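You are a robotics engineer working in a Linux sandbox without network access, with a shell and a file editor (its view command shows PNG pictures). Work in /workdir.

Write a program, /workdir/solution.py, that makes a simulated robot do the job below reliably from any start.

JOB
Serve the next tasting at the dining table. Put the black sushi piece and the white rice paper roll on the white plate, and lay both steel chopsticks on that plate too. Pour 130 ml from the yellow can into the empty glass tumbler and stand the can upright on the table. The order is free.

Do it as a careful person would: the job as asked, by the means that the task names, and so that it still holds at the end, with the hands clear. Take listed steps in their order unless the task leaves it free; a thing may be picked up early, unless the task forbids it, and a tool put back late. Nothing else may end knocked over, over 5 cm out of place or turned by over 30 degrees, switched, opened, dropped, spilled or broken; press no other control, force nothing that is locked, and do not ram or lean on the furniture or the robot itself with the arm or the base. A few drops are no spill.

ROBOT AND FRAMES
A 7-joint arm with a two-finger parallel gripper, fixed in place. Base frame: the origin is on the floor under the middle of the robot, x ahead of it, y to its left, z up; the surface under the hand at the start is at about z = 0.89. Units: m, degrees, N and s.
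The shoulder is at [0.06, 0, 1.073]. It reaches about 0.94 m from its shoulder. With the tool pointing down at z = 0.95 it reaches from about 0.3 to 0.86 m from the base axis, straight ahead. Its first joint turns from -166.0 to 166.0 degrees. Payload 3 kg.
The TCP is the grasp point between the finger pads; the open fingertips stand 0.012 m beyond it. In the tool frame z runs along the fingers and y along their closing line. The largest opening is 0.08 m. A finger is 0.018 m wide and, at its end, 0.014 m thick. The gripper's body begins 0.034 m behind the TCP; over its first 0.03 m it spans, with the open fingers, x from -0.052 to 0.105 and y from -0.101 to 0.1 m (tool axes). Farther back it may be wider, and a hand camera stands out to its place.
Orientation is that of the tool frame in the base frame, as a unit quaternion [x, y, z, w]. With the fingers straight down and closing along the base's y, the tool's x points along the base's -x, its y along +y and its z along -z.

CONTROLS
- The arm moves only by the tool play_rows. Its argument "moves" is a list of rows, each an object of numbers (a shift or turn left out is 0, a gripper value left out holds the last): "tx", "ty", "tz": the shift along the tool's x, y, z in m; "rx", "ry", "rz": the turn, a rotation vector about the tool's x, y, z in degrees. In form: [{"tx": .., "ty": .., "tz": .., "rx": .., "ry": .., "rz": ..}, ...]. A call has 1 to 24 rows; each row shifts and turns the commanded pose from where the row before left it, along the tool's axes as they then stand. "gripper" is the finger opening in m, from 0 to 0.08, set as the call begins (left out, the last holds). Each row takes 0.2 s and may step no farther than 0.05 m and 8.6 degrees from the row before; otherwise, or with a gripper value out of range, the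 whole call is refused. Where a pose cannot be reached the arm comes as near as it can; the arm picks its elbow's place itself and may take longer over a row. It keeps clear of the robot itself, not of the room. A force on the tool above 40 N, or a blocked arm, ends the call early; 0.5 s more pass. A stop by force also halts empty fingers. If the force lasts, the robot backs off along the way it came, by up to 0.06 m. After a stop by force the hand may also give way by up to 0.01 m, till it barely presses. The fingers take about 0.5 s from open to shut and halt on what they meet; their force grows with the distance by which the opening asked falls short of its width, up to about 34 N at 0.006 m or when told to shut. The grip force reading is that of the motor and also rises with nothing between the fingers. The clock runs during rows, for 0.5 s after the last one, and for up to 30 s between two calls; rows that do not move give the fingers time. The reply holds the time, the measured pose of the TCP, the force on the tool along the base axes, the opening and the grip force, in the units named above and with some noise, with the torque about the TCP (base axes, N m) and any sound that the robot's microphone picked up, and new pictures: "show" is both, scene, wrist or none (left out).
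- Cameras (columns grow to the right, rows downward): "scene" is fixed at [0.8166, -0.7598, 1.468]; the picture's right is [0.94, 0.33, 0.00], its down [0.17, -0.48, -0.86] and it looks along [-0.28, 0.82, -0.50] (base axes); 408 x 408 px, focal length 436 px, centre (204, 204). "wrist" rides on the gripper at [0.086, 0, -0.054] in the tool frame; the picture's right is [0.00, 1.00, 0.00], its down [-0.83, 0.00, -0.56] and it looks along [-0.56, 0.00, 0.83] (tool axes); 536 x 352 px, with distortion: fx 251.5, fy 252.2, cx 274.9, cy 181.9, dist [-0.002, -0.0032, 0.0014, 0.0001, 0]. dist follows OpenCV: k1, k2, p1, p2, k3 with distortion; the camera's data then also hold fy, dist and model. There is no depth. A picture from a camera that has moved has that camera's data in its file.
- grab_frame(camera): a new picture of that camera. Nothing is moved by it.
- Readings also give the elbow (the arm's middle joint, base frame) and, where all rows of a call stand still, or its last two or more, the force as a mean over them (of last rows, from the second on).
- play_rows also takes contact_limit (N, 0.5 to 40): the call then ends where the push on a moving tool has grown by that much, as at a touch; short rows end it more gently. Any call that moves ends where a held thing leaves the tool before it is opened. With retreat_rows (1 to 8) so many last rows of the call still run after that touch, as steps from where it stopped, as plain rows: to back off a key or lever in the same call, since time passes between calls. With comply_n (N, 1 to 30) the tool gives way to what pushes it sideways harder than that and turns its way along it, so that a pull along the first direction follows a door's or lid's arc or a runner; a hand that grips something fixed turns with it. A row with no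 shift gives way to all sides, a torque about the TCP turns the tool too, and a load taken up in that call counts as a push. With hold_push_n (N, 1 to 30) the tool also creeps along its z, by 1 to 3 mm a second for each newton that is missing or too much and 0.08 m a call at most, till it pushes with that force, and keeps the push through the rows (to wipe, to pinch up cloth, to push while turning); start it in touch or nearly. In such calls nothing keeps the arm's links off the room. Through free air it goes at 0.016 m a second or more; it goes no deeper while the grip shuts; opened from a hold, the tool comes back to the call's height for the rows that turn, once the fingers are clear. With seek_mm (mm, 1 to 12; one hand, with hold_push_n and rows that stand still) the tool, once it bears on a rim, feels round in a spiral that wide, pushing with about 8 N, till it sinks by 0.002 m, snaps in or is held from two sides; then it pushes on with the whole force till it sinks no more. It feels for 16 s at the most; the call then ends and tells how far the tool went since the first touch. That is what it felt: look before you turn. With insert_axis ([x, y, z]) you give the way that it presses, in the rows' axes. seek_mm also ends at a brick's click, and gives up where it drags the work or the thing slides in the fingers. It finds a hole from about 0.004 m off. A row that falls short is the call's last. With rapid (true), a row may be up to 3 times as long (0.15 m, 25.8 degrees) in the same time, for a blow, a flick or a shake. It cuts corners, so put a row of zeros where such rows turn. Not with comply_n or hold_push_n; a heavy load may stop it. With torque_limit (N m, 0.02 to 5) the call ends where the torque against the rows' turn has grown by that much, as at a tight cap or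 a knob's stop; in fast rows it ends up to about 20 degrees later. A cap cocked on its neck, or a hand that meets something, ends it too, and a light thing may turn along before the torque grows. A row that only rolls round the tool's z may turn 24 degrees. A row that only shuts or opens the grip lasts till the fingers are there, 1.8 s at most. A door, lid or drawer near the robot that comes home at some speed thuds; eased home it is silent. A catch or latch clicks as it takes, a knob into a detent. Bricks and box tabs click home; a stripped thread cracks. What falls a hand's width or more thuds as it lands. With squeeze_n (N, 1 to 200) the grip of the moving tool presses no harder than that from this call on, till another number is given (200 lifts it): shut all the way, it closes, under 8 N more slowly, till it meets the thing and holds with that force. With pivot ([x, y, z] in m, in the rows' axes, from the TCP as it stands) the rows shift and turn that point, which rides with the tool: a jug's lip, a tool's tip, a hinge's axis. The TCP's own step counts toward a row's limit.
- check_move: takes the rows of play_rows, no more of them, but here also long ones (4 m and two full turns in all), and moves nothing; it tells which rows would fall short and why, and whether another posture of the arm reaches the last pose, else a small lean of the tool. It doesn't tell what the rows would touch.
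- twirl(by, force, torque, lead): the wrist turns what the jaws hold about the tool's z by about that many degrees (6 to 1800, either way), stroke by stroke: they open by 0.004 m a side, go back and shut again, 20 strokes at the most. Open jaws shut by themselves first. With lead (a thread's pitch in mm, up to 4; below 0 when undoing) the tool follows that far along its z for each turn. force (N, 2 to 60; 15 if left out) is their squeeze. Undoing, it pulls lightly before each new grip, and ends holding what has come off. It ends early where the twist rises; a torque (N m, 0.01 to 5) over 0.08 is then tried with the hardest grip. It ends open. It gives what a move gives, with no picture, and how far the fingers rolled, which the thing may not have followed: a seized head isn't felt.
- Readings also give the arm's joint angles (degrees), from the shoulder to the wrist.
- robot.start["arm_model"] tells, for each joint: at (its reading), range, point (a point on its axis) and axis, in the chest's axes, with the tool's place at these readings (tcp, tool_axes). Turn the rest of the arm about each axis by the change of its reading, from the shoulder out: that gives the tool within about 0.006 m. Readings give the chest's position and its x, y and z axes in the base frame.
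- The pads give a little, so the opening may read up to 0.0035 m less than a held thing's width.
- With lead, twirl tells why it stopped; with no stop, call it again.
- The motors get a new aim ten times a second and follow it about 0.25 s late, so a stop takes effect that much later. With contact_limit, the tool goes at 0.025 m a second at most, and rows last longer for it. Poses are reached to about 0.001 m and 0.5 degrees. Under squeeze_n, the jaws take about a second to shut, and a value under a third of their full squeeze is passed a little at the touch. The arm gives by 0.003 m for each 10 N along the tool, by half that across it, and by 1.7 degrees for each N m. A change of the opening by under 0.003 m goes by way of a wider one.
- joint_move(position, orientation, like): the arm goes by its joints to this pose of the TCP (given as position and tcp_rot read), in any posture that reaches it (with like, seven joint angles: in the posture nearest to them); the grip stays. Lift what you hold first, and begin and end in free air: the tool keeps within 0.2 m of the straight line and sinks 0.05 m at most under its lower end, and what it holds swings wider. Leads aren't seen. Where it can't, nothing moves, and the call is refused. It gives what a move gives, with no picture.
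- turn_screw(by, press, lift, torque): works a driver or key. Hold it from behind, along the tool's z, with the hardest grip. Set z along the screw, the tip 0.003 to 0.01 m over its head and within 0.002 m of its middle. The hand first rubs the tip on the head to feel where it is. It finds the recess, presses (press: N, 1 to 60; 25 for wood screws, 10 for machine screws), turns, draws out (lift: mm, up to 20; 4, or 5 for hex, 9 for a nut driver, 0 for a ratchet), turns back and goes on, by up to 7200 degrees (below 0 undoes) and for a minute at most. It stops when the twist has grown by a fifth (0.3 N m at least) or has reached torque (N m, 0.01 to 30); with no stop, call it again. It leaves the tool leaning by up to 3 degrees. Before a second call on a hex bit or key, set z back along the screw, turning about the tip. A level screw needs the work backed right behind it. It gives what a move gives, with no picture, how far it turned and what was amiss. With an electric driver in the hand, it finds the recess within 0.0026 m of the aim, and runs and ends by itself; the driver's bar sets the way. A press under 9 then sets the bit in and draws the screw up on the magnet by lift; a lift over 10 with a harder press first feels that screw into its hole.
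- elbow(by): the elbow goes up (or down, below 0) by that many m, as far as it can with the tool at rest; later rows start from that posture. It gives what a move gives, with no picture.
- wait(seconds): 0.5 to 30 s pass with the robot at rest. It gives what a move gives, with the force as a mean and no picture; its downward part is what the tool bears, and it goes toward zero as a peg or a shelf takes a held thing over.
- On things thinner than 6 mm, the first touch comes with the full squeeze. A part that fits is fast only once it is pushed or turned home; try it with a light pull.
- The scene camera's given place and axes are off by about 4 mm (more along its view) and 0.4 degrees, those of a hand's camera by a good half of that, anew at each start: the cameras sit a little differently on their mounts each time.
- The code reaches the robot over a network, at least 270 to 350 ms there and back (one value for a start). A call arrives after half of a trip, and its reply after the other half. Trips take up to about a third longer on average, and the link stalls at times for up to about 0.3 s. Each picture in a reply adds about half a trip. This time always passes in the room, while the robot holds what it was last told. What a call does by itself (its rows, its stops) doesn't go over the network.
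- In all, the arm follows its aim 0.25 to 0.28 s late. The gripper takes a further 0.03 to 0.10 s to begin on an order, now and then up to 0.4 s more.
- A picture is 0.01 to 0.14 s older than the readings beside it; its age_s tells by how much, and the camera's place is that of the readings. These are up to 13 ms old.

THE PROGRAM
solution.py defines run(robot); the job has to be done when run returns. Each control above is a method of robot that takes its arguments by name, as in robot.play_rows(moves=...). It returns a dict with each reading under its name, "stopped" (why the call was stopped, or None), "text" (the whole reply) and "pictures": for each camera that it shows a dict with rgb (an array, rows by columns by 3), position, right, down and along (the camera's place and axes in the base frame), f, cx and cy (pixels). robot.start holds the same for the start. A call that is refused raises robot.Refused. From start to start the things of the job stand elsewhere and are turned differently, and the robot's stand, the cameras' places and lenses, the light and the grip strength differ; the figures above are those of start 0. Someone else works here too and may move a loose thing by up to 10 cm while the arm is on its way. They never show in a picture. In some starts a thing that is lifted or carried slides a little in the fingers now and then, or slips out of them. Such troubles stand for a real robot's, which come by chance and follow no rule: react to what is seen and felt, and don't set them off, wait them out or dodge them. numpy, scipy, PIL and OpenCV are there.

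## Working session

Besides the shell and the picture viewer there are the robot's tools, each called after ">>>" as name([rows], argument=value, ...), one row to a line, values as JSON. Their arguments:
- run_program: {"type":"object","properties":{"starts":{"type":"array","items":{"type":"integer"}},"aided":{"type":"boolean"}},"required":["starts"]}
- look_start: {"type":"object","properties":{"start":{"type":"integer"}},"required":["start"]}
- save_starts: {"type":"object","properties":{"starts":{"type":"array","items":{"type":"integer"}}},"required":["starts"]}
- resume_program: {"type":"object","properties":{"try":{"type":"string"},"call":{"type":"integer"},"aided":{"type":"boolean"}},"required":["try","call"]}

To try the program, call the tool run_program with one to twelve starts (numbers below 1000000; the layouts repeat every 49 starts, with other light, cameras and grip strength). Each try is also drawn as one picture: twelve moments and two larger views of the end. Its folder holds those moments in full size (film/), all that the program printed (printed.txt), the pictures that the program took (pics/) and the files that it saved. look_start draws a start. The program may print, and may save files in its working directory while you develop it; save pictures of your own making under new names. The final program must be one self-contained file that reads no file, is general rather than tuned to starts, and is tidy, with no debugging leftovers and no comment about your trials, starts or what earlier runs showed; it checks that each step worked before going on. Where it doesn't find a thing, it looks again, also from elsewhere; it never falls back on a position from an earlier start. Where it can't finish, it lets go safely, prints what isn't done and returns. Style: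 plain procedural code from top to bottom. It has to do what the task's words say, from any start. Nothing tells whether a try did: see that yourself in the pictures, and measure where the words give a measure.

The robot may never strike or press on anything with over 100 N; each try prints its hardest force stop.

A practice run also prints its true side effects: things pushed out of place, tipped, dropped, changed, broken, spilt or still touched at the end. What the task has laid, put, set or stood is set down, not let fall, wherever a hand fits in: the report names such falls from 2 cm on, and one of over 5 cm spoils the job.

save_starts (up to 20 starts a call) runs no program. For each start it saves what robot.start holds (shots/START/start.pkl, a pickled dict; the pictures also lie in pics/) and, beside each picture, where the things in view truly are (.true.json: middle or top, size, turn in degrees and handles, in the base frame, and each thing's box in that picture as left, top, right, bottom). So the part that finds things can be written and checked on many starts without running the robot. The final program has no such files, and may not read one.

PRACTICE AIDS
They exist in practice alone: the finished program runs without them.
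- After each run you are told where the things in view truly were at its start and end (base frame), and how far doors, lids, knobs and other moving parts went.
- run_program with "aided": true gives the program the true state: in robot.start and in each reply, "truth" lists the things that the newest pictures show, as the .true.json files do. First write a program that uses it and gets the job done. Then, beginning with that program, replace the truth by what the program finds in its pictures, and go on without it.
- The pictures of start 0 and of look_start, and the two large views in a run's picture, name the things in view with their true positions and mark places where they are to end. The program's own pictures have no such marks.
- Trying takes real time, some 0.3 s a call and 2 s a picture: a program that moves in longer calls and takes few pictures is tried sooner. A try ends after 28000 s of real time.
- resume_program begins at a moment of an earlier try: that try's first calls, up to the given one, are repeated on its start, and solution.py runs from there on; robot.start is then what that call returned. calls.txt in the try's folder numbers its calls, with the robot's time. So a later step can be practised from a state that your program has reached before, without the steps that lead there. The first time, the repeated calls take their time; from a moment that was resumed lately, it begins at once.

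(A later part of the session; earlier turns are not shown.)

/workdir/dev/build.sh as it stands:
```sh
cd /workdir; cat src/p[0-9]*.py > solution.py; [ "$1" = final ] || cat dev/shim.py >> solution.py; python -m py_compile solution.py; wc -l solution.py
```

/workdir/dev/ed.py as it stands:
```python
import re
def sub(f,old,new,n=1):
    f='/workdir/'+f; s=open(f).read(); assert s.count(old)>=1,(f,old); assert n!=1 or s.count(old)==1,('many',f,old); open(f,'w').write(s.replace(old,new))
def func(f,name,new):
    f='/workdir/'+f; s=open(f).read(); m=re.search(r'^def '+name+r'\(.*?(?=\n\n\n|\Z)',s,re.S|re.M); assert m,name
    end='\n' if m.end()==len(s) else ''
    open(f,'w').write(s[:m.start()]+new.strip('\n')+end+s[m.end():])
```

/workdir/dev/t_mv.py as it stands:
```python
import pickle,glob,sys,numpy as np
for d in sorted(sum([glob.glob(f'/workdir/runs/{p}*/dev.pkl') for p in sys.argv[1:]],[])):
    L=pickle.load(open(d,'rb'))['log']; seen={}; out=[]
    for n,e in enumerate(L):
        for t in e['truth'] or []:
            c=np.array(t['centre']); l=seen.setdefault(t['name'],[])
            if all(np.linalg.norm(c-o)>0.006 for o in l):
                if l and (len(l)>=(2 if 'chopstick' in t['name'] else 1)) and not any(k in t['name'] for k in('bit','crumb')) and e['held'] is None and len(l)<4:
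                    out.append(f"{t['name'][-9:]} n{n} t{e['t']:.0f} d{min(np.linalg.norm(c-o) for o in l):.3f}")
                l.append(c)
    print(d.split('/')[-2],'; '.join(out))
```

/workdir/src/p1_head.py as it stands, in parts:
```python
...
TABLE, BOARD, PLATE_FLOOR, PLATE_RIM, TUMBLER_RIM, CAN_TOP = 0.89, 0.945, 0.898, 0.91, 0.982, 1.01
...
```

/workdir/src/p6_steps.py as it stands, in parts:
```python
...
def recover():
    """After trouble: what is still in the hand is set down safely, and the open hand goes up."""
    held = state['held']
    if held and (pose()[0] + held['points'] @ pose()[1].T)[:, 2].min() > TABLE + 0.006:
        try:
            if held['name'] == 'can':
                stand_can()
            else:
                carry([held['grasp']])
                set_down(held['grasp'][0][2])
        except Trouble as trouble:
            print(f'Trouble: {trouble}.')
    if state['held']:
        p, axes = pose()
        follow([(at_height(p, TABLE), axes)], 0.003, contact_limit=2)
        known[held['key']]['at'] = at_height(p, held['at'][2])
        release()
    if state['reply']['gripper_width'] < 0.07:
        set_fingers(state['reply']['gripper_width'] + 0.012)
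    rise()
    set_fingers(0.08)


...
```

View /workdir/runs/018_start21/film.png

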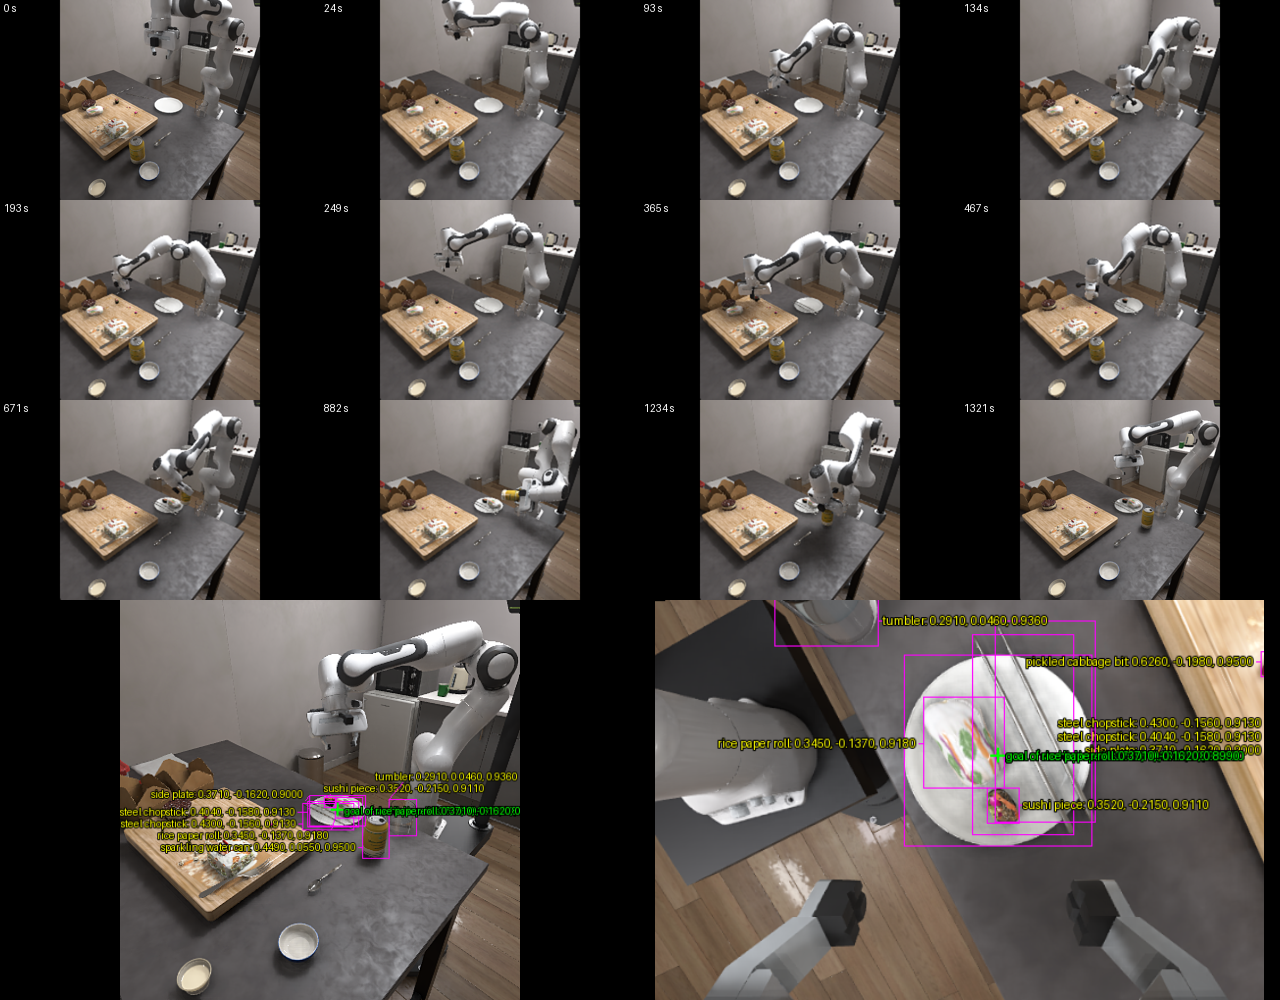

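```bash
cd /workdir; python dev/t_mv.py 018 | cut -c1-220 | head -60; for s in 14 22; do echo == $s; grep "TROUBLE\|STOP\|TOUCH\|pick\|carry\|lower_to\|SOUND\|_grasps" runs/018_start$s/log.txt | cut -c1-170; done
```

```text
018_start13 chopstick n17 t158 d0.019; shi piece n33 t355 d0.033; aper roll n41 t457 d0.053
018_start14 chopstick n16 t139 d0.066; shi piece n43 t480 d0.033; aper roll n51 t585 d0.051; water can n61 t672 d0.018; ring pull n61 t672 d0.017
018_start16 chopstick n17 t157 d0.018; shi piece n35 t365 d0.032; aper roll n43 t468 d0.051; water can n53 t558 d0.022; ring pull n55 t566 d0.021
018_start21 chopstick n17 t145 d0.019; shi piece n38 t404 d0.033; aper roll n46 t503 d0.051
018_start22 chopstick n17 t150 d0.020; shi piece n33 t341 d0.033; aper roll n41 t442 d0.033
018_start32 chopstick n17 t152 d0.020; shi piece n33 t331 d0.033; aper roll n41 t426 d0.048
== 14
  79.5 serving_grasps 756 ([0.572, -0.144, 0.906], 70, 122, 0.8)
 110.7 lower_to_touch 0.904354492739362 0.02 2 -> None [ 0.5733 -0.143   0.9046] 0.0302 
 116.3 pick chopstick 1 [ 0.5723 -0.1436] yaw 107 sc 0.81 <756> -> None [ 0.5731 -0.1431  0.9225] 0.0037 9.8
 125.7 STOP play_rows stopped in row 7: the held thing left the tool; the commanded pose is now the measured one
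 127.5 TROUBLE in follow the chopstick slipped out of the fingers [ 0.5215 -0.0709  0.925 ] 0.0
 148.4 serving_grasps 756 ([0.537, -0.089, 0.906], 70, 123, 0.8)
 181.6 lower_to_touch 0.904354492739362 0.02 2 -> None [ 0.5382 -0.089   0.9046] 0.0306 
 188.0 pick chopstick 1 [ 0.5374 -0.0886] yaw 112 sc 0.82 <756> -> None [ 0.5382 -0.0886  0.9225] 0.0039 14.5
 221.9 carry <2> -> 0 [0.216  0.2616 0.9429] 0.0035 
 228.7 lower_to_touch 0.9246 0.016 1.5 -> None [0.2159 0.2613 0.9247] 0.0035 
 260.1 serving_grasps 695 ([0.509, 0.091, 0.906], 70, -73, 1.61)
 286.9 lower_to_touch 0.904354492739362 0.02 2 -> None [0.5089 0.0918 0.9047] 0.0802 
 297.2 TROUBLE in pick the fingers did not get hold of the chopstick [0.5094 0.0913 0.908 ] 0.08
 314.3 serving_grasps 688 ([0.509, 0.098, 0.906], 70, -79, 1.07)
 346.0 lower_to_touch 0.904354492739362 0.02 2 -> None [0.5093 0.0981 0.9045] 0.0306 
 352.6 pick chopstick 2 [0.5012 0.1161] yaw 113 sc 0.80 <688> -> None [0.5088 0.098  0.9221] 0.0033 14.7
 373.5 carry <2> -> 0 [0.2446 0.2465 0.9502] 0.0033 
 380.7 lower_to_touch 0.9243 0.016 1.5 -> None [0.2443 0.2462 0.9245] 0.0033 
 413.5 serving_grasps 50 ([0.655, 0.187, 0.962], 80, 73, 0.77)
 435.1 pick sushi [0.6552 0.187 ] yaw 90 sc 1.17 <50> -> None [0.6555 0.1871 0.9801] 0.0201 6.1
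 461.2 carry <2> -> 0 [0.2932 0.2055 0.9465] 0.0201 
 468.6 lower_to_touch 0.9151000000000001 0.016 1.5 -> None [0.2937 0.2059 0.914 ] 0.0201 
 500.6 serving_grasps 44 ([0.749, 0.303, 0.97], 72, 191, 2.27)
 524.1 pick roll [0.7585 0.3095] yaw 35 sc 1.25 <44> -> None [0.7494 0.3026 0.9869] 0.0449 5.5
 564.6 carry <2> -> 0 [0.237  0.1784 0.9731] 0.0449 
 573.3 lower_to_touch 0.9219 0.016 1.5 -> None [0.2371 0.178  0.9214] 0.0449 
 608.3 can_grasps 62 ([0.546, 0.658, 0.988], 45, 180, 3.5)
 628.0 pick can [0.5485 0.6611] yaw 0 sc 0.46 open 204 <62> -> None [0.5463 0.6583 1.0053] 0.0639 24.1
 649.3 carry <173> -> 0 [0.2932 0.5773 1.0085] 0.0634 
 659.1 lower_to_touch 0.9878000000000001 0.026 1.5 -> None [0.2938 0.577  0.9912] 0.0634 
 683.5 can_grasps 84 ([0.3, 0.578, 0.988], 45, -67, 0.11)
 703.8 pick can [0.296  0.5779] yaw 0 sc 0.43 open 180 <84> -> None [0.301  0.5776 1.0068] 0.0637 24.7
 718.4 carry <46> <46> -> 1 [0.1657 0.372  1.0073] 0.0637 
1279.6 carry <236> -> 0 [0.1968 0.4028 1.0088] 0.0628 
1289.8 lower_to_touch 0.9891081888643537 0.026 1.5 -> None [0.198  0.4028 0.9893] 0.0628 
== 22
  81.3 serving_grasps 731 ([0.423, -0.463, 0.904], 90, 51, 0.0)
 111.3 lower_to_touch 0.902 0.02 2 -> None [ 0.4227 -0.4624  0.9025] 0.0295 
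 117.6 pick chopstick 1 [ 0.4226 -0.4627] yaw 180 sc 0.79 <731> -> None [ 0.4228 -0.4622  0.9211] 0.0037 13.1
 130.9 carry <2> -> 0 [ 0.3897 -0.2334  0.9431] 0.0037 
 137.7 lower_to_touch 0.9225 0.016 1.5 -> None [ 0.3904 -0.2331  0.9223] 0.0037 
 174.0 serving_grasps 448 ([0.376, -0.705, 0.904], 90, -21, 0.0)
 205.6 lower_to_touch 0.902 0.02 2 -> None [ 0.3769 -0.7047  0.9023] 0.031 
 212.2 pick chopstick 2 [ 0.3759 -0.7047] yaw 93 sc 0.79 <448> -> None [ 0.3774 -0.7048  0.9205] 0.0035 14.8
 237.1 carry <2> -> 0 [ 0.4134 -0.2483  0.9486] 0.0035 
 244.3 lower_to_touch 0.9223 0.016 1.5 -> None [ 0.4142 -0.2489  0.9219] 0.0035 
 280.0 serving_grasps 34 ([0.695, -0.381, 0.962], 90, -99, 0.0)
 302.8 pick sushi [ 0.6948 -0.381 ] yaw 50 sc 1.19 <34> -> None [ 0.6947 -0.3814  0.9789] 0.0201 5.9
 321.0 carry <2> -> 0 [ 0.4856 -0.2386  0.9454] 0.0201 
 328.8 lower_to_touch 0.914 0.016 1.5 -> None [ 0.4848 -0.2389  0.9128] 0.0201 
 362.0 serving_grasps 26 ([0.855, -0.367, 0.97], 64, 197, 3.15)
 385.4 pick roll [ 0.8547 -0.3673] yaw 170 sc 1.28 <26> -> None [ 0.8547 -0.3657  0.9879] 0.0427 7.1
 423.2 carry <2> -> 0 [ 0.4436 -0.301   0.9554] 0.0424 
 430.8 lower_to_touch 0.9233000000000001 0.016 1.5 -> None [ 0.4452 -0.3015  0.9226] 0.0424 
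 463.1 can_grasps 80 ([0.726, 0.165, 0.988], 45, 67, 0.77)
 484.1 pick can [0.7255 0.1612] yaw 0 sc 0.42 open 207 <80> -> None [0.7254 0.1641 1.0053] 0.0637 24.7
 501.5 carry <16> <16> -> 0 [0.4869 0.0392 1.0058] 0.0637 
1058.4 carry <217> -> 0 [0.5114 0.0076 1.0062] 0.0635 
1068.4 lower_to_touch 0.9868 0.026 1.5 -> None [0.5115 0.0083 0.9871] 0.0635 
```

```bash
cd /workdir; cat > /tmp/e5.py <<'EOF'
exec(open('/workdir/dev/ed.py').read())
sub('src/p6_steps.py', "[:, 2].min() > TABLE + 0.006:", "[:, 2].min() > TABLE + 0.014:")
EOF
python /tmp/e5.py; cat > dev/ends.py <<'EOF'
import sys,glob,cv2,numpy as np
ims=[]
for d in sorted(glob.glob(f'/workdir/runs/{sys.argv[1]}_start*')):
    try: im=cv2.imread(d+'/film.png')[600:]
    except Exception: continue
    im=np.concatenate([im[:,120:520],im[:,655:1265]],1); cv2.putText(im,d.split('/')[-1],(5,20),0,.6,(0,255,255),2); ims.append(cv2.resize(im,None,fx=.75,fy=.75,interpolation=cv2.INTER_AREA))
if len(ims)%2: ims.append(0*ims[0])
cv2.imwrite('/workdir/dev/m1.png',np.concatenate([np.concatenate(ims[i:i+2],1) for i in range(0,len(ims),2)]))
EOF
python dev/ends.py 018; ls runs/018_start22 runs/018_start22/film
```

```text
runs/018_start22:
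calls.txt
dev.pkl
film
film.png
log.txt
pics
printed.txt
solution.py

runs/018_start22/film:
00_0s.png
01_24s.png
02_75s.png
03_131s.png
04_168s.png
05_230s.png
06_290s.png
07_380s.png
08_480s.png
09_730s.png
10_974s.png
11_1153s.png
```

View /workdir/dev/m1.png

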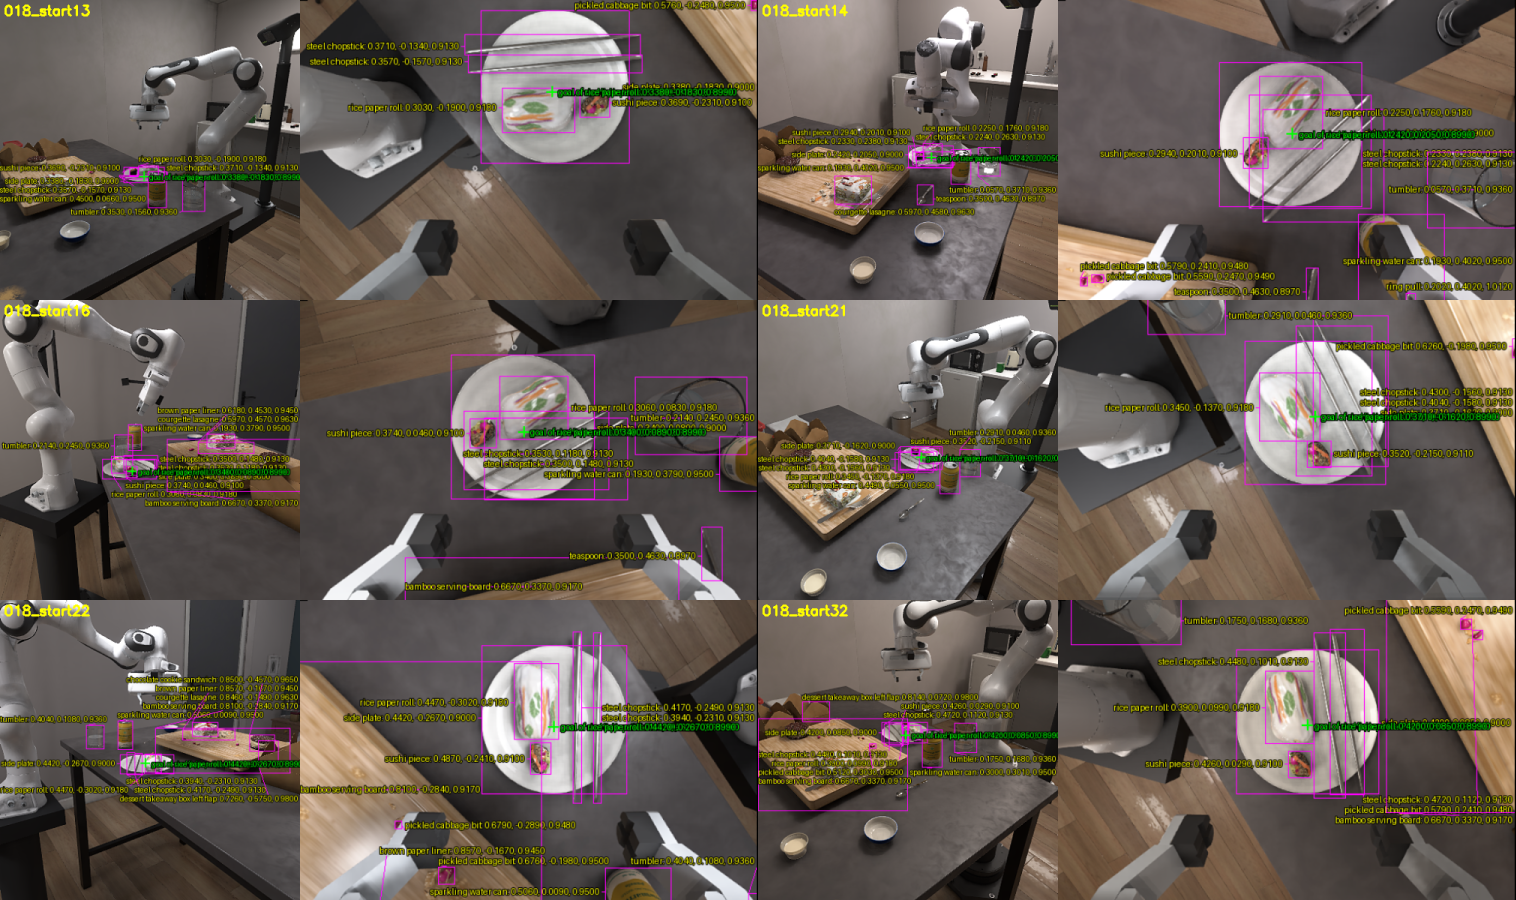

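```bash
cd /workdir; bash dev/build.sh
```

```text
1360 solution.py
```

>>> run_program(starts=[23,24,25,27,28,30,31,33], aided=true)

```text
start 23: the program ran to its end; ended at 1167 s after 327 calls; force stops 0; side effects: none; picture: runs/019_start23/film.png
truly, at the start (base frame, m): steel chopstick middle [0.64, -0.025, 0.893], turned 45.0 degrees; side plate middle [0.478, 0.054, 0.9], turned 142.0 degrees; steel chopstick middle [0.634, -0.133, 0.893], turned -123.0 degrees; sushi piece middle [0.763, 0.149, 0.958]; rice paper roll middle [0.865, 0.274, 0.966]; sparkling water can middle [0.441, 0.564, 0.95], turned -147.0 degrees; tumbler middle [0.236, 0.397, 0.936], turned -25.0 degrees; pickled cabbage bit middle [0.618, 0.267, 0.95], turned -45.0 degrees; pickled cabbage bit middle [0.665, 0.212, 0.949], turned -45.0 degrees; ring pull middle [0.433, 0.559, 1.012], turned to 16.0 degrees (shut 0.0, open 80.0)
truly, at the end (base frame, m): steel chopstick middle [0.448, 0.057, 0.913], turned 94.0 degrees; side plate middle [0.481, 0.057, 0.9], turned 139.0 degrees; steel chopstick middle [0.424, 0.045, 0.913], turned -86.0 degrees; sushi piece middle [0.496, 0.106, 0.91]; rice paper roll middle [0.509, 0.035, 0.918]; sparkling water can middle [0.121, 0.407, 0.95], turned -180.0 degrees; tumbler middle [0.236, 0.397, 0.936], turned -25.0 degrees; dessert takeaway box left flap middle [0.92, 0.037, 0.98], turned to 88.0 degrees (shut 0.0, open 100.0)
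truly, parts that move: ring pull turns from 0 (shut) to 80 (open) degrees: 16 at the start, 15.9 to 16 on the way, 15.9 at the end; dessert takeaway box left flap turns from 0 (shut) to 100 (open) degrees: 88 at the start, 88 to 88 on the way, 88 at the end; dessert takeaway box front flap turns from 0 (shut) to 100 (open) degrees: 100 at the start, 100 to 100 on the way, 100 at the end; dessert takeaway box back flap turns from 0 (shut) to 100 (open) degrees: 86 at the start, 86 to 86 on the way, 86 at the end; lasagne takeaway box left flap turns from 0 (shut) to 100 (open) degrees: 90 at the start, 90 to 90 on the way, 90 at the end
Trouble: the hand met something on its way to the roll.
Poured 133 ml by weight.

start 24: the program ran to its end; ended at 1233 s after 313 calls; force stops 0; side effects: none; picture: runs/019_start24/film.png
truly, at the start (base frame, m): steel chopstick middle [0.602, -0.209, 0.893], turned -38.0 degrees; side plate middle [0.35, 0.193, 0.9], turned 149.0 degrees; steel chopstick middle [0.578, -0.031, 0.893], turned 169.0 degrees; sushi piece middle [0.727, 0.185, 0.958]; rice paper roll middle [0.829, 0.31, 0.966]; sparkling water can middle [0.573, 0.602, 0.95], turned -118.0 degrees; tumbler middle [0.274, 0.396, 0.936], turned -79.0 degrees; pickled cabbage bit middle [0.582, 0.303, 0.95], turned -45.0 degrees; pickled cabbage bit middle [0.63, 0.247, 0.949], turned -45.0 degrees
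truly, at the end (base frame, m): steel chopstick middle [0.35, 0.223, 0.913], turned -11.0 degrees; side plate middle [0.35, 0.193, 0.9], turned 150.0 degrees; steel chopstick middle [0.358, 0.249, 0.913], turned 169.0 degrees; sushi piece middle [0.396, 0.162, 0.91]; rice paper roll middle [0.322, 0.177, 0.918]; sparkling water can middle [0.163, 0.471, 0.95], turned 152.0 degrees; tumbler middle [0.274, 0.396, 0.936], turned -79.0 degrees; pickled cabbage bit middle [0.582, 0.303, 0.95], turned -45.0 degrees; pickled cabbage bit middle [0.63, 0.247, 0.949], turned -45.0 degrees; teaspoon middle [0.421, 0.463, 0.897], turned 51.0 degrees; nut cheese crumb middle [0.694, 0.371, 0.951], turned -45.0 degrees; courgette lasagne middle [0.668, 0.457, 0.963]; brown paper liner middle [0.689, 0.453, 0.945]; bamboo serving board middle [0.738, 0.337, 0.917], turned -40.0 degrees; steel fork middle [0.637, 0.527, 0.955], turned 34.0 degrees
truly, parts that move: ring pull turns from 0 (shut) to 80 (open) degrees: 16 at the start, 15.9 to 16 on the way, 16 at the end; dessert takeaway box left flap turns from 0 (shut) to 100 (open) degrees: 88 at the start, 88 to 88 on the way, 88 at the end; dessert takeaway box front flap turns from 0 (shut) to 100 (open) degrees: 100 at the start, 100 to 100 on the way, 100 at the end; dessert takeaway box back flap turns from 0 (shut) to 100 (open) degrees: 86 at the start, 86 to 86 on the way, 86 at the end; lasagne takeaway box left flap turns from 0 (shut) to 100 (open) degrees: 90 at the start, 90 to 90 on the way, 90 at the end; dessert takeaway box right flap turns from 0 (shut) to 100 (open) degrees: 104 at the start, 104 to 104 on the way, 104 at the end; lasagne takeaway box front flap turns from 0 (shut) to 100 (open) degrees: 84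 at the start, 84 to 84 on the way, 84 at the end
Poured 133 ml by weight.

start 25: the program ran to its end; ended at 1453 s after 364 calls; force stops 0; side effects: none; picture: runs/019_start25/film.png
truly, at the start (base frame, m): steel chopstick middle [0.598, -0.138, 0.893], turned -120.0 degrees; side plate middle [0.392, 0.046, 0.9], turned -82.0 degrees; steel chopstick middle [0.796, -0.308, 0.893], turned 115.0 degrees; sushi piece middle [0.727, 0.114, 0.958]; rice paper roll middle [0.829, 0.239, 0.966]; sparkling water can middle [0.568, 0.712, 0.95], turned 139.0 degrees; tumbler middle [0.199, 0.393, 0.936], turned -131.0 degrees; pickled cabbage bit middle [0.63, 0.177, 0.949], turned -45.0 degrees
truly, at the end (base frame, m): steel chopstick middle [0.447, 0.066, 0.913], turned -68.0 degrees; side plate middle [0.392, 0.046, 0.9], turned -82.0 degrees; steel chopstick middle [0.423, 0.059, 0.913], turned 113.0 degrees; sushi piece middle [0.392, -0.01, 0.911]; rice paper roll middle [0.36, 0.059, 0.918]; sparkling water can middle [0.264, 0.518, 0.95], turned 171.0 degrees; tumbler middle [0.199, 0.393, 0.936], turned -131.0 degrees; pickled cabbage bit middle [0.582, 0.232, 0.95], turned -45.0 degrees; teaspoon middle [0.421, 0.393, 0.897], turned 51.0 degrees; bamboo serving board middle [0.738, 0.267, 0.917], turned -40.0 degrees; courgette lasagne middle [0.667, 0.387, 0.963]; brown paper liner middle [0.688, 0.383, 0.945]; steel fork middle [0.637, 0.457, 0.955], turned 35.0 degrees
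truly, parts that move: ring pull turns from 0 (shut) to 80 (open) degrees: 16 at the start, 15.8 to 16 on the way, 15.8 at the end; dessert takeaway box left flap turns from 0 (shut) to 100 (open) degrees: 88 at the start, 88 to 88 on the way, 88 at the end; dessert takeaway box front flap turns from 0 (shut) to 100 (open) degrees: 100 at the start, 100 to 100 on the way, 100 at the end; dessert takeaway box back flap turns from 0 (shut) to 100 (open) degrees: 86 at the start, 86 to 86 on the way, 86 at the end; dessert takeaway box right flap turns from 0 (shut) to 100 (open) degrees: 104 at the start, 104 to 104 on the way, 104 at the end; lasagne takeaway box left flap turns from 0 (shut) to 100 (open) degrees: 90 at the start, 90 to 90 on the way, 90 at the end; lasagne takeaway box front flap turns from 0 (shut) to 100 (open) degrees: 84 at the start, 84 to 84 on the way, 84 at the end
Poured 129 ml by weight.

start 27: the program ran to its end; ended at 4068 s after 1106 calls; force stops 0; side effects: none; picture: runs/019_start27/film.png
truly, at the start (base frame, m): steel chopstick middle [0.52, -0.1, 0.893], turned -136.0 degrees; side plate middle [0.325, 0.12, 0.9], turned 27.0 degrees; steel chopstick middle [0.816, -0.215, 0.893], turned -135.0 degrees; sushi piece middle [0.727, 0.114, 0.958]; rice paper roll middle [0.829, 0.239, 0.966]; sparkling water can middle [0.539, 0.502, 0.95], turned -135.0 degrees; tumbler middle [0.373, 0.467, 0.936], turned -25.0 degrees; pickled cabbage bit middle [0.582, 0.232, 0.95], turned -45.0 degrees; pickled cabbage bit middle [0.63, 0.177, 0.949], turned -45.0 degrees; nut cheese crumb middle [0.694, 0.301, 0.951], turned -45.0 degrees; nut cheese crumb middle [0.697, 0.339, 0.949], turned -48.0 degrees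; courgette lasagne middle [0.667, 0.387, 0.963]
truly, at the end (base frame, m): steel chopstick middle [0.348, 0.171, 0.913], turned 154.0 degrees; side plate middle [0.326, 0.114, 0.9], turned 23.0 degrees; steel chopstick middle [0.336, 0.145, 0.913], turned -25.0 degrees; sushi piece middle [0.365, 0.076, 0.91]; rice paper roll middle [0.293, 0.103, 0.918]; sparkling water can middle [0.308, 0.557, 0.95], turned 155.0 degrees; tumbler middle [0.407, 0.447, 0.936], turned -25.0 degrees
truly, parts that move: ring pull turns from 0 (shut) to 80 (open) degrees: 16 at the start, 14.6 to 16 on the way, 14.6 at the end; dessert takeaway box left flap turns from 0 (shut) to 100 (open) degrees: 88 at the start, 88 to 88 on the way, 88 at the end; dessert takeaway box front flap turns from 0 (shut) to 100 (open) degrees: 100 at the start, 100 to 100 on the way, 100 at the end; dessert takeaway box back flap turns from 0 (shut) to 100 (open) degrees: 86 at the start, 86 to 86 on the way, 86 at the end; lasagne takeaway box left flap turns from 0 (shut) to 100 (open) degrees: 90 at the start, 90 to 90 on the way, 90 at the end; dessert takeaway box right flap turns from 0 (shut) to 100 (open) degrees: 104 at the start, 104 to 104 on the way, 104 at the end; lasagne takeaway box front flap turns from 0 (shut) to 100 (open) degrees: 84 at the start, 84 to 84 on the way, 84 at the end
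Trouble: the fingers did not get hold of the chopstick.
Trouble: the can could not be held for pouring.
Trouble: the can could not be held for pouring.
Trouble: the can could not be held for pouring.
Trouble: the can slipped out of the fingers.
Poured 130 ml by weight.

start 28: the program ran to its end; ended at 1210 s after 336 calls; force stops 0; side effects: none; picture: runs/019_start28/film.png
truly, at the start (base frame, m): steel chopstick middle [0.609, -0.12, 0.893], turned -137.0 degrees; side plate middle [0.461, 0.112, 0.9], turned -129.0 degrees; steel chopstick middle [0.814, -0.159, 0.893], turned 159.0 degrees; sushi piece middle [0.763, 0.149, 0.958]; rice paper roll middle [0.865, 0.274, 0.966]; sparkling water can middle [0.619, 0.585, 0.95], turned -175.0 degrees; tumbler middle [0.298, 0.278, 0.936], turned 178.0 degrees; teaspoon middle [0.456, 0.428, 0.897], turned 51.0 degrees
truly, at the end (base frame, m): steel chopstick middle [0.521, 0.112, 0.913], turned -88.0 degrees; side plate middle [0.461, 0.112, 0.9], turned -129.0 degrees; steel chopstick middle [0.493, 0.112, 0.913], turned 90.0 degrees; sushi piece middle [0.44, 0.061, 0.91]; rice paper roll middle [0.438, 0.138, 0.918]; sparkling water can middle [0.406, 0.278, 0.95], turned -5.0 degrees; tumbler middle [0.298, 0.278, 0.936], turned 178.0 degrees; pickled cabbage bit middle [0.665, 0.212, 0.949], turned -45.0 degrees; pickled cabbage bit middle [0.618, 0.267, 0.95], turned -45.0 degrees; pickled cabbage bit middle [0.685, 0.205, 0.948], turned -45.0 degrees; bamboo serving board middle [0.773, 0.302, 0.917], turned -40.0 degrees; teaspoon middle [0.456, 0.428, 0.897], turned 51.0 degrees; courgette lasagne middle [0.703, 0.422, 0.963]
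truly, parts that move: ring pull turns from 0 (shut) to 80 (open) degrees: 16 at the start, 15.9 to 16 on the way, 15.9 at the end; dessert takeaway box left flap turns from 0 (shut) to 100 (open) degrees: 88 at the start, 88 to 88 on the way, 88 at the end; dessert takeaway box front flap turns from 0 (shut) to 100 (open) degrees: 100 at the start, 100 to 100 on the way, 100 at the end; dessert takeaway box back flap turns from 0 (shut) to 100 (open) degrees: 86 at the start, 86 to 86 on the way, 86 at the end; dessert takeaway box right flap turns from 0 (shut) to 100 (open) degrees: 104 at the start, 104 to 104 on the way, 104 at the end; lasagne takeaway box front flap turns from 0 (shut) to 100 (open) degrees: 84 at the start, 84 to 84 on the way, 84 at the end; lasagne takeaway box left flap turns from 0 (shut) to 100 (open) degrees: 90 at the start, 90 to 90 on the way, 90 at the end
Trouble: the fingers did not get hold of the chopstick.
Poured 129 ml by weight.

start 30: the program ran to its end; ended at 1110 s after 333 calls; force stops 0; side effects: none; picture: runs/019_start30/film.png
truly, at the start (base frame, m): steel chopstick middle [0.531, -0.027, 0.893], turned 29.0 degrees; side plate middle [0.368, 0.126, 0.9], turned -32.0 degrees; steel chopstick middle [0.768, -0.148, 0.893], turned 135.0 degrees; sushi piece middle [0.727, 0.185, 0.958]; rice paper roll middle [0.829, 0.31, 0.966]; sparkling water can middle [0.621, 0.66, 0.95], turned 14.0 degrees; tumbler middle [0.223, 0.502, 0.936], turned 15.0 degrees; pickled cabbage bit middle [0.63, 0.247, 0.949], turned -45.0 degrees; pickled cabbage bit middle [0.582, 0.303, 0.95], turned -45.0 degrees
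truly, at the end (base frame, m): steel chopstick middle [0.393, 0.147, 0.913], turned 127.0 degrees; side plate middle [0.368, 0.126, 0.9], turned -32.0 degrees; steel chopstick middle [0.417, 0.164, 0.913], turned 125.0 degrees; sushi piece middle [0.38, 0.072, 0.91]; rice paper roll middle [0.333, 0.134, 0.918]; sparkling water can middle [0.113, 0.436, 0.95], turned -149.0 degrees; tumbler middle [0.223, 0.502, 0.936], turned 15.0 degrees; pickled cabbage bit middle [0.582, 0.303, 0.95], turned -45.0 degrees; pickled cabbage bit middle [0.63, 0.247, 0.949], turned -45.0 degrees; pickled cabbage bit middle [0.649, 0.241, 0.948], turned -45.0 degrees; teaspoon middle [0.421, 0.463, 0.897], turned 51.0 degrees; courgette lasagne middle [0.667, 0.458, 0.963]
truly, parts that move: ring pull turns from 0 (shut) to 80 (open) degrees: 16 at the start, 15.9 to 16 on the way, 15.9 at the end; dessert takeaway box left flap turns from 0 (shut) to 100 (open) degrees: 88 at the start, 88 to 88 on the way, 88 at the end; dessert takeaway box front flap turns from 0 (shut) to 100 (open) degrees: 100 at the start, 100 to 100 on the way, 100 at the end; dessert takeaway box back flap turns from 0 (shut) to 100 (open) degrees: 86 at the start, 86 to 86 on the way, 86 at the end; dessert takeaway box right flap turns from 0 (shut) to 100 (open) degrees: 104 at the start, 104 to 104 on the way, 104 at the end; lasagne takeaway box left flap turns from 0 (shut) to 100 (open) degrees: 90 at the start, 90 to 90 on the way, 90 at the end
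Poured 128 ml by weight.

start 31: the program ran to its end; ended at 1319 s after 409 calls; force stops 0; side effects: none; picture: runs/019_start31/film.png
truly, at the start (base frame, m): side plate middle [0.302, 0.29, 0.9], turned -98.0 degrees; sushi piece middle [0.595, -0.034, 0.958]; rice paper roll middle [0.755, -0.018, 0.966]; sparkling water can middle [0.745, 0.376, 0.95], turned -122.0 degrees; tumbler middle [0.237, 0.531, 0.936], turned -2.0 degrees; pickled cabbage bit middle [0.576, 0.152, 0.95], turned -90.0 degrees; pickled cabbage bit middle [0.57, 0.079, 0.949], turned -90.0 degrees; nut cheese crumb middle [0.704, 0.121, 0.951], turned -90.0 degrees
truly, at the end (base frame, m): steel chopstick middle [0.324, 0.31, 0.913], turned -42.0 degrees; side plate middle [0.301, 0.285, 0.9], turned -101.0 degrees; steel chopstick middle [0.339, 0.331, 0.913], turned -42.0 degrees; sushi piece middle [0.326, 0.238, 0.91]; rice paper roll middle [0.267, 0.285, 0.918]; sparkling water can middle [0.372, 0.527, 0.95], turned -12.0 degrees; tumbler middle [0.237, 0.531, 0.936], turned -2.0 degrees; ring pull middle [0.381, 0.525, 1.012], turned to 15.8 degrees (shut 0.0, open 80.0); teaspoon middle [0.575, 0.38, 0.897], turned 6.0 degrees
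truly, parts that move: ring pull turns from 0 (shut) to 80 (open) degrees: 16 at the start, 15.8 to 16 on the way, 15.8 at the end; dessert takeaway box left flap turns from 0 (shut) to 100 (open) degrees: 88 at the start, 88 to 88 on the way, 88 at the end; dessert takeaway box front flap turns from 0 (shut) to 100 (open) degrees: 100 at the start, 100 to 100 on the way, 100 at the end; dessert takeaway box back flap turns from 0 (shut) to 100 (open) degrees: 86 at the start, 86 to 86 on the way, 86 at the end; lasagne takeaway box left flap turns from 0 (shut) to 100 (open) degrees: 90 at the start, 90 to 90 on the way, 90 at the end; lasagne takeaway box front flap turns from 0 (shut) to 100 (open) degrees: 84 at the start, 84 to 84 on the way, 84 at the end; dessert takeaway box right flap turns from 0 (shut) to 100 (open) degrees: 104 at the start, 104 to 104 on the way, 104 at the end; lasagne takeaway box back flap turns from 0 (shut) to 100 (open) degrees: 62 at the start, 62 to 62 on the way, 62 at the end
Trouble: the fingers did not get hold of the chopstick.
Trouble: the can slid in the fingers.
Poured 128 ml by weight.

start 33: the program ran to its end; ended at 1345 s after 345 calls; force stops 0; side effects: none; picture: runs/019_start33/film.png
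truly, at the start (base frame, m): steel chopstick middle [0.471, -0.012, 0.893], turned -121.0 degrees; side plate middle [0.383, 0.15, 0.9], turned 149.0 degrees; steel chopstick middle [0.618, -0.118, 0.893], turned 126.0 degrees; sushi piece middle [0.657, 0.185, 0.958]; rice paper roll middle [0.759, 0.31, 0.966]; sparkling water can middle [0.482, 0.77, 0.95], turned -92.0 degrees; tumbler middle [0.08, 0.348, 0.936], turned -5.0 degrees; pickled cabbage bit middle [0.559, 0.247, 0.949], turned -45.0 degrees; pickled cabbage bit middle [0.512, 0.303, 0.95], turned -45.0 degrees; nut cheese crumb middle [0.624, 0.371, 0.951], turned -45.0 degrees; pickled cabbage bit middle [0.729, 0.258, 0.951], turned -45.0 degrees; nut cheese crumb middle [0.66, 0.374, 0.948], turned -45.0 degrees; nut cheese crumb middle [0.626, 0.41, 0.949], turned -48.0 degrees; bamboo serving board middle [0.667, 0.337, 0.917], turned -40.0 degrees; courgette lasagne middle [0.597, 0.458, 0.963]; nut cheese crumb middle [0.675, 0.392, 0.949], turned -45.0 degrees
truly, at the end (base frame, m): steel chopstick middle [0.441, 0.144, 0.913], turned -94.0 degrees; side plate middle [0.383, 0.15, 0.9], turned 149.0 degrees; steel chopstick middle [0.414, 0.142, 0.913], turned -95.0 degrees; sushi piece middle [0.356, 0.106, 0.91]; rice paper roll middle [0.361, 0.176, 0.918]; sparkling water can middle [0.111, 0.504, 0.95], turned 130.0 degrees; tumbler middle [0.08, 0.348, 0.936], turned -5.0 degrees; pickled cabbage bit middle [0.512, 0.303, 0.95], turned -45.0 degrees; pickled cabbage bit middle [0.559, 0.247, 0.949], turned -45.0 degrees; pickled cabbage bit middle [0.579, 0.241, 0.948], turned -45.0 degrees; teaspoon middle [0.35, 0.463, 0.897], turned 51.0 degrees; nut cheese crumb middle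 [0.624, 0.371, 0.951], turned -45.0 degrees; courgette lasagne middle [0.597, 0.458, 0.963]; brown paper liner middle [0.618, 0.454, 0.945]; bamboo serving board middle [0.667, 0.337, 0.917], turned -40.0 degrees; steel fork middle [0.566, 0.528, 0.955], turned 35.0 degrees
truly, parts that move: ring pull turns from 0 (shut) to 80 (open) degrees: 16 at the start, 15.9 to 16 on the way, 15.9 at the end; dessert takeaway box left flap turns from 0 (shut) to 100 (open) degrees: 88 at the start, 88 to 88 on the way, 88 at the end; dessert takeaway box front flap turns from 0 (shut) to 100 (open) degrees: 100 at the start, 100 to 100 on the way, 100 at the end; dessert takeaway box back flap turns from 0 (shut) to 100 (open) degrees: 86 at the start, 86 to 86 on the way, 86 at the end; lasagne takeaway box left flap turns from 0 (shut) to 100 (open) degrees: 90 at the start, 90 to 90 on the way, 90 at the end; dessert takeaway box right flap turns from 0 (shut) to 100 (open) degrees: 104 at the start, 104 to 104 on the way, 104 at the end; lasagne takeaway box front flap turns from 0 (shut) to 100 (open) degrees: 84 at the start, 84 to 84 on the way, 84 at the end
Trouble: the chopstick slipped out of the fingers.
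Poured 131 ml by weight.
```

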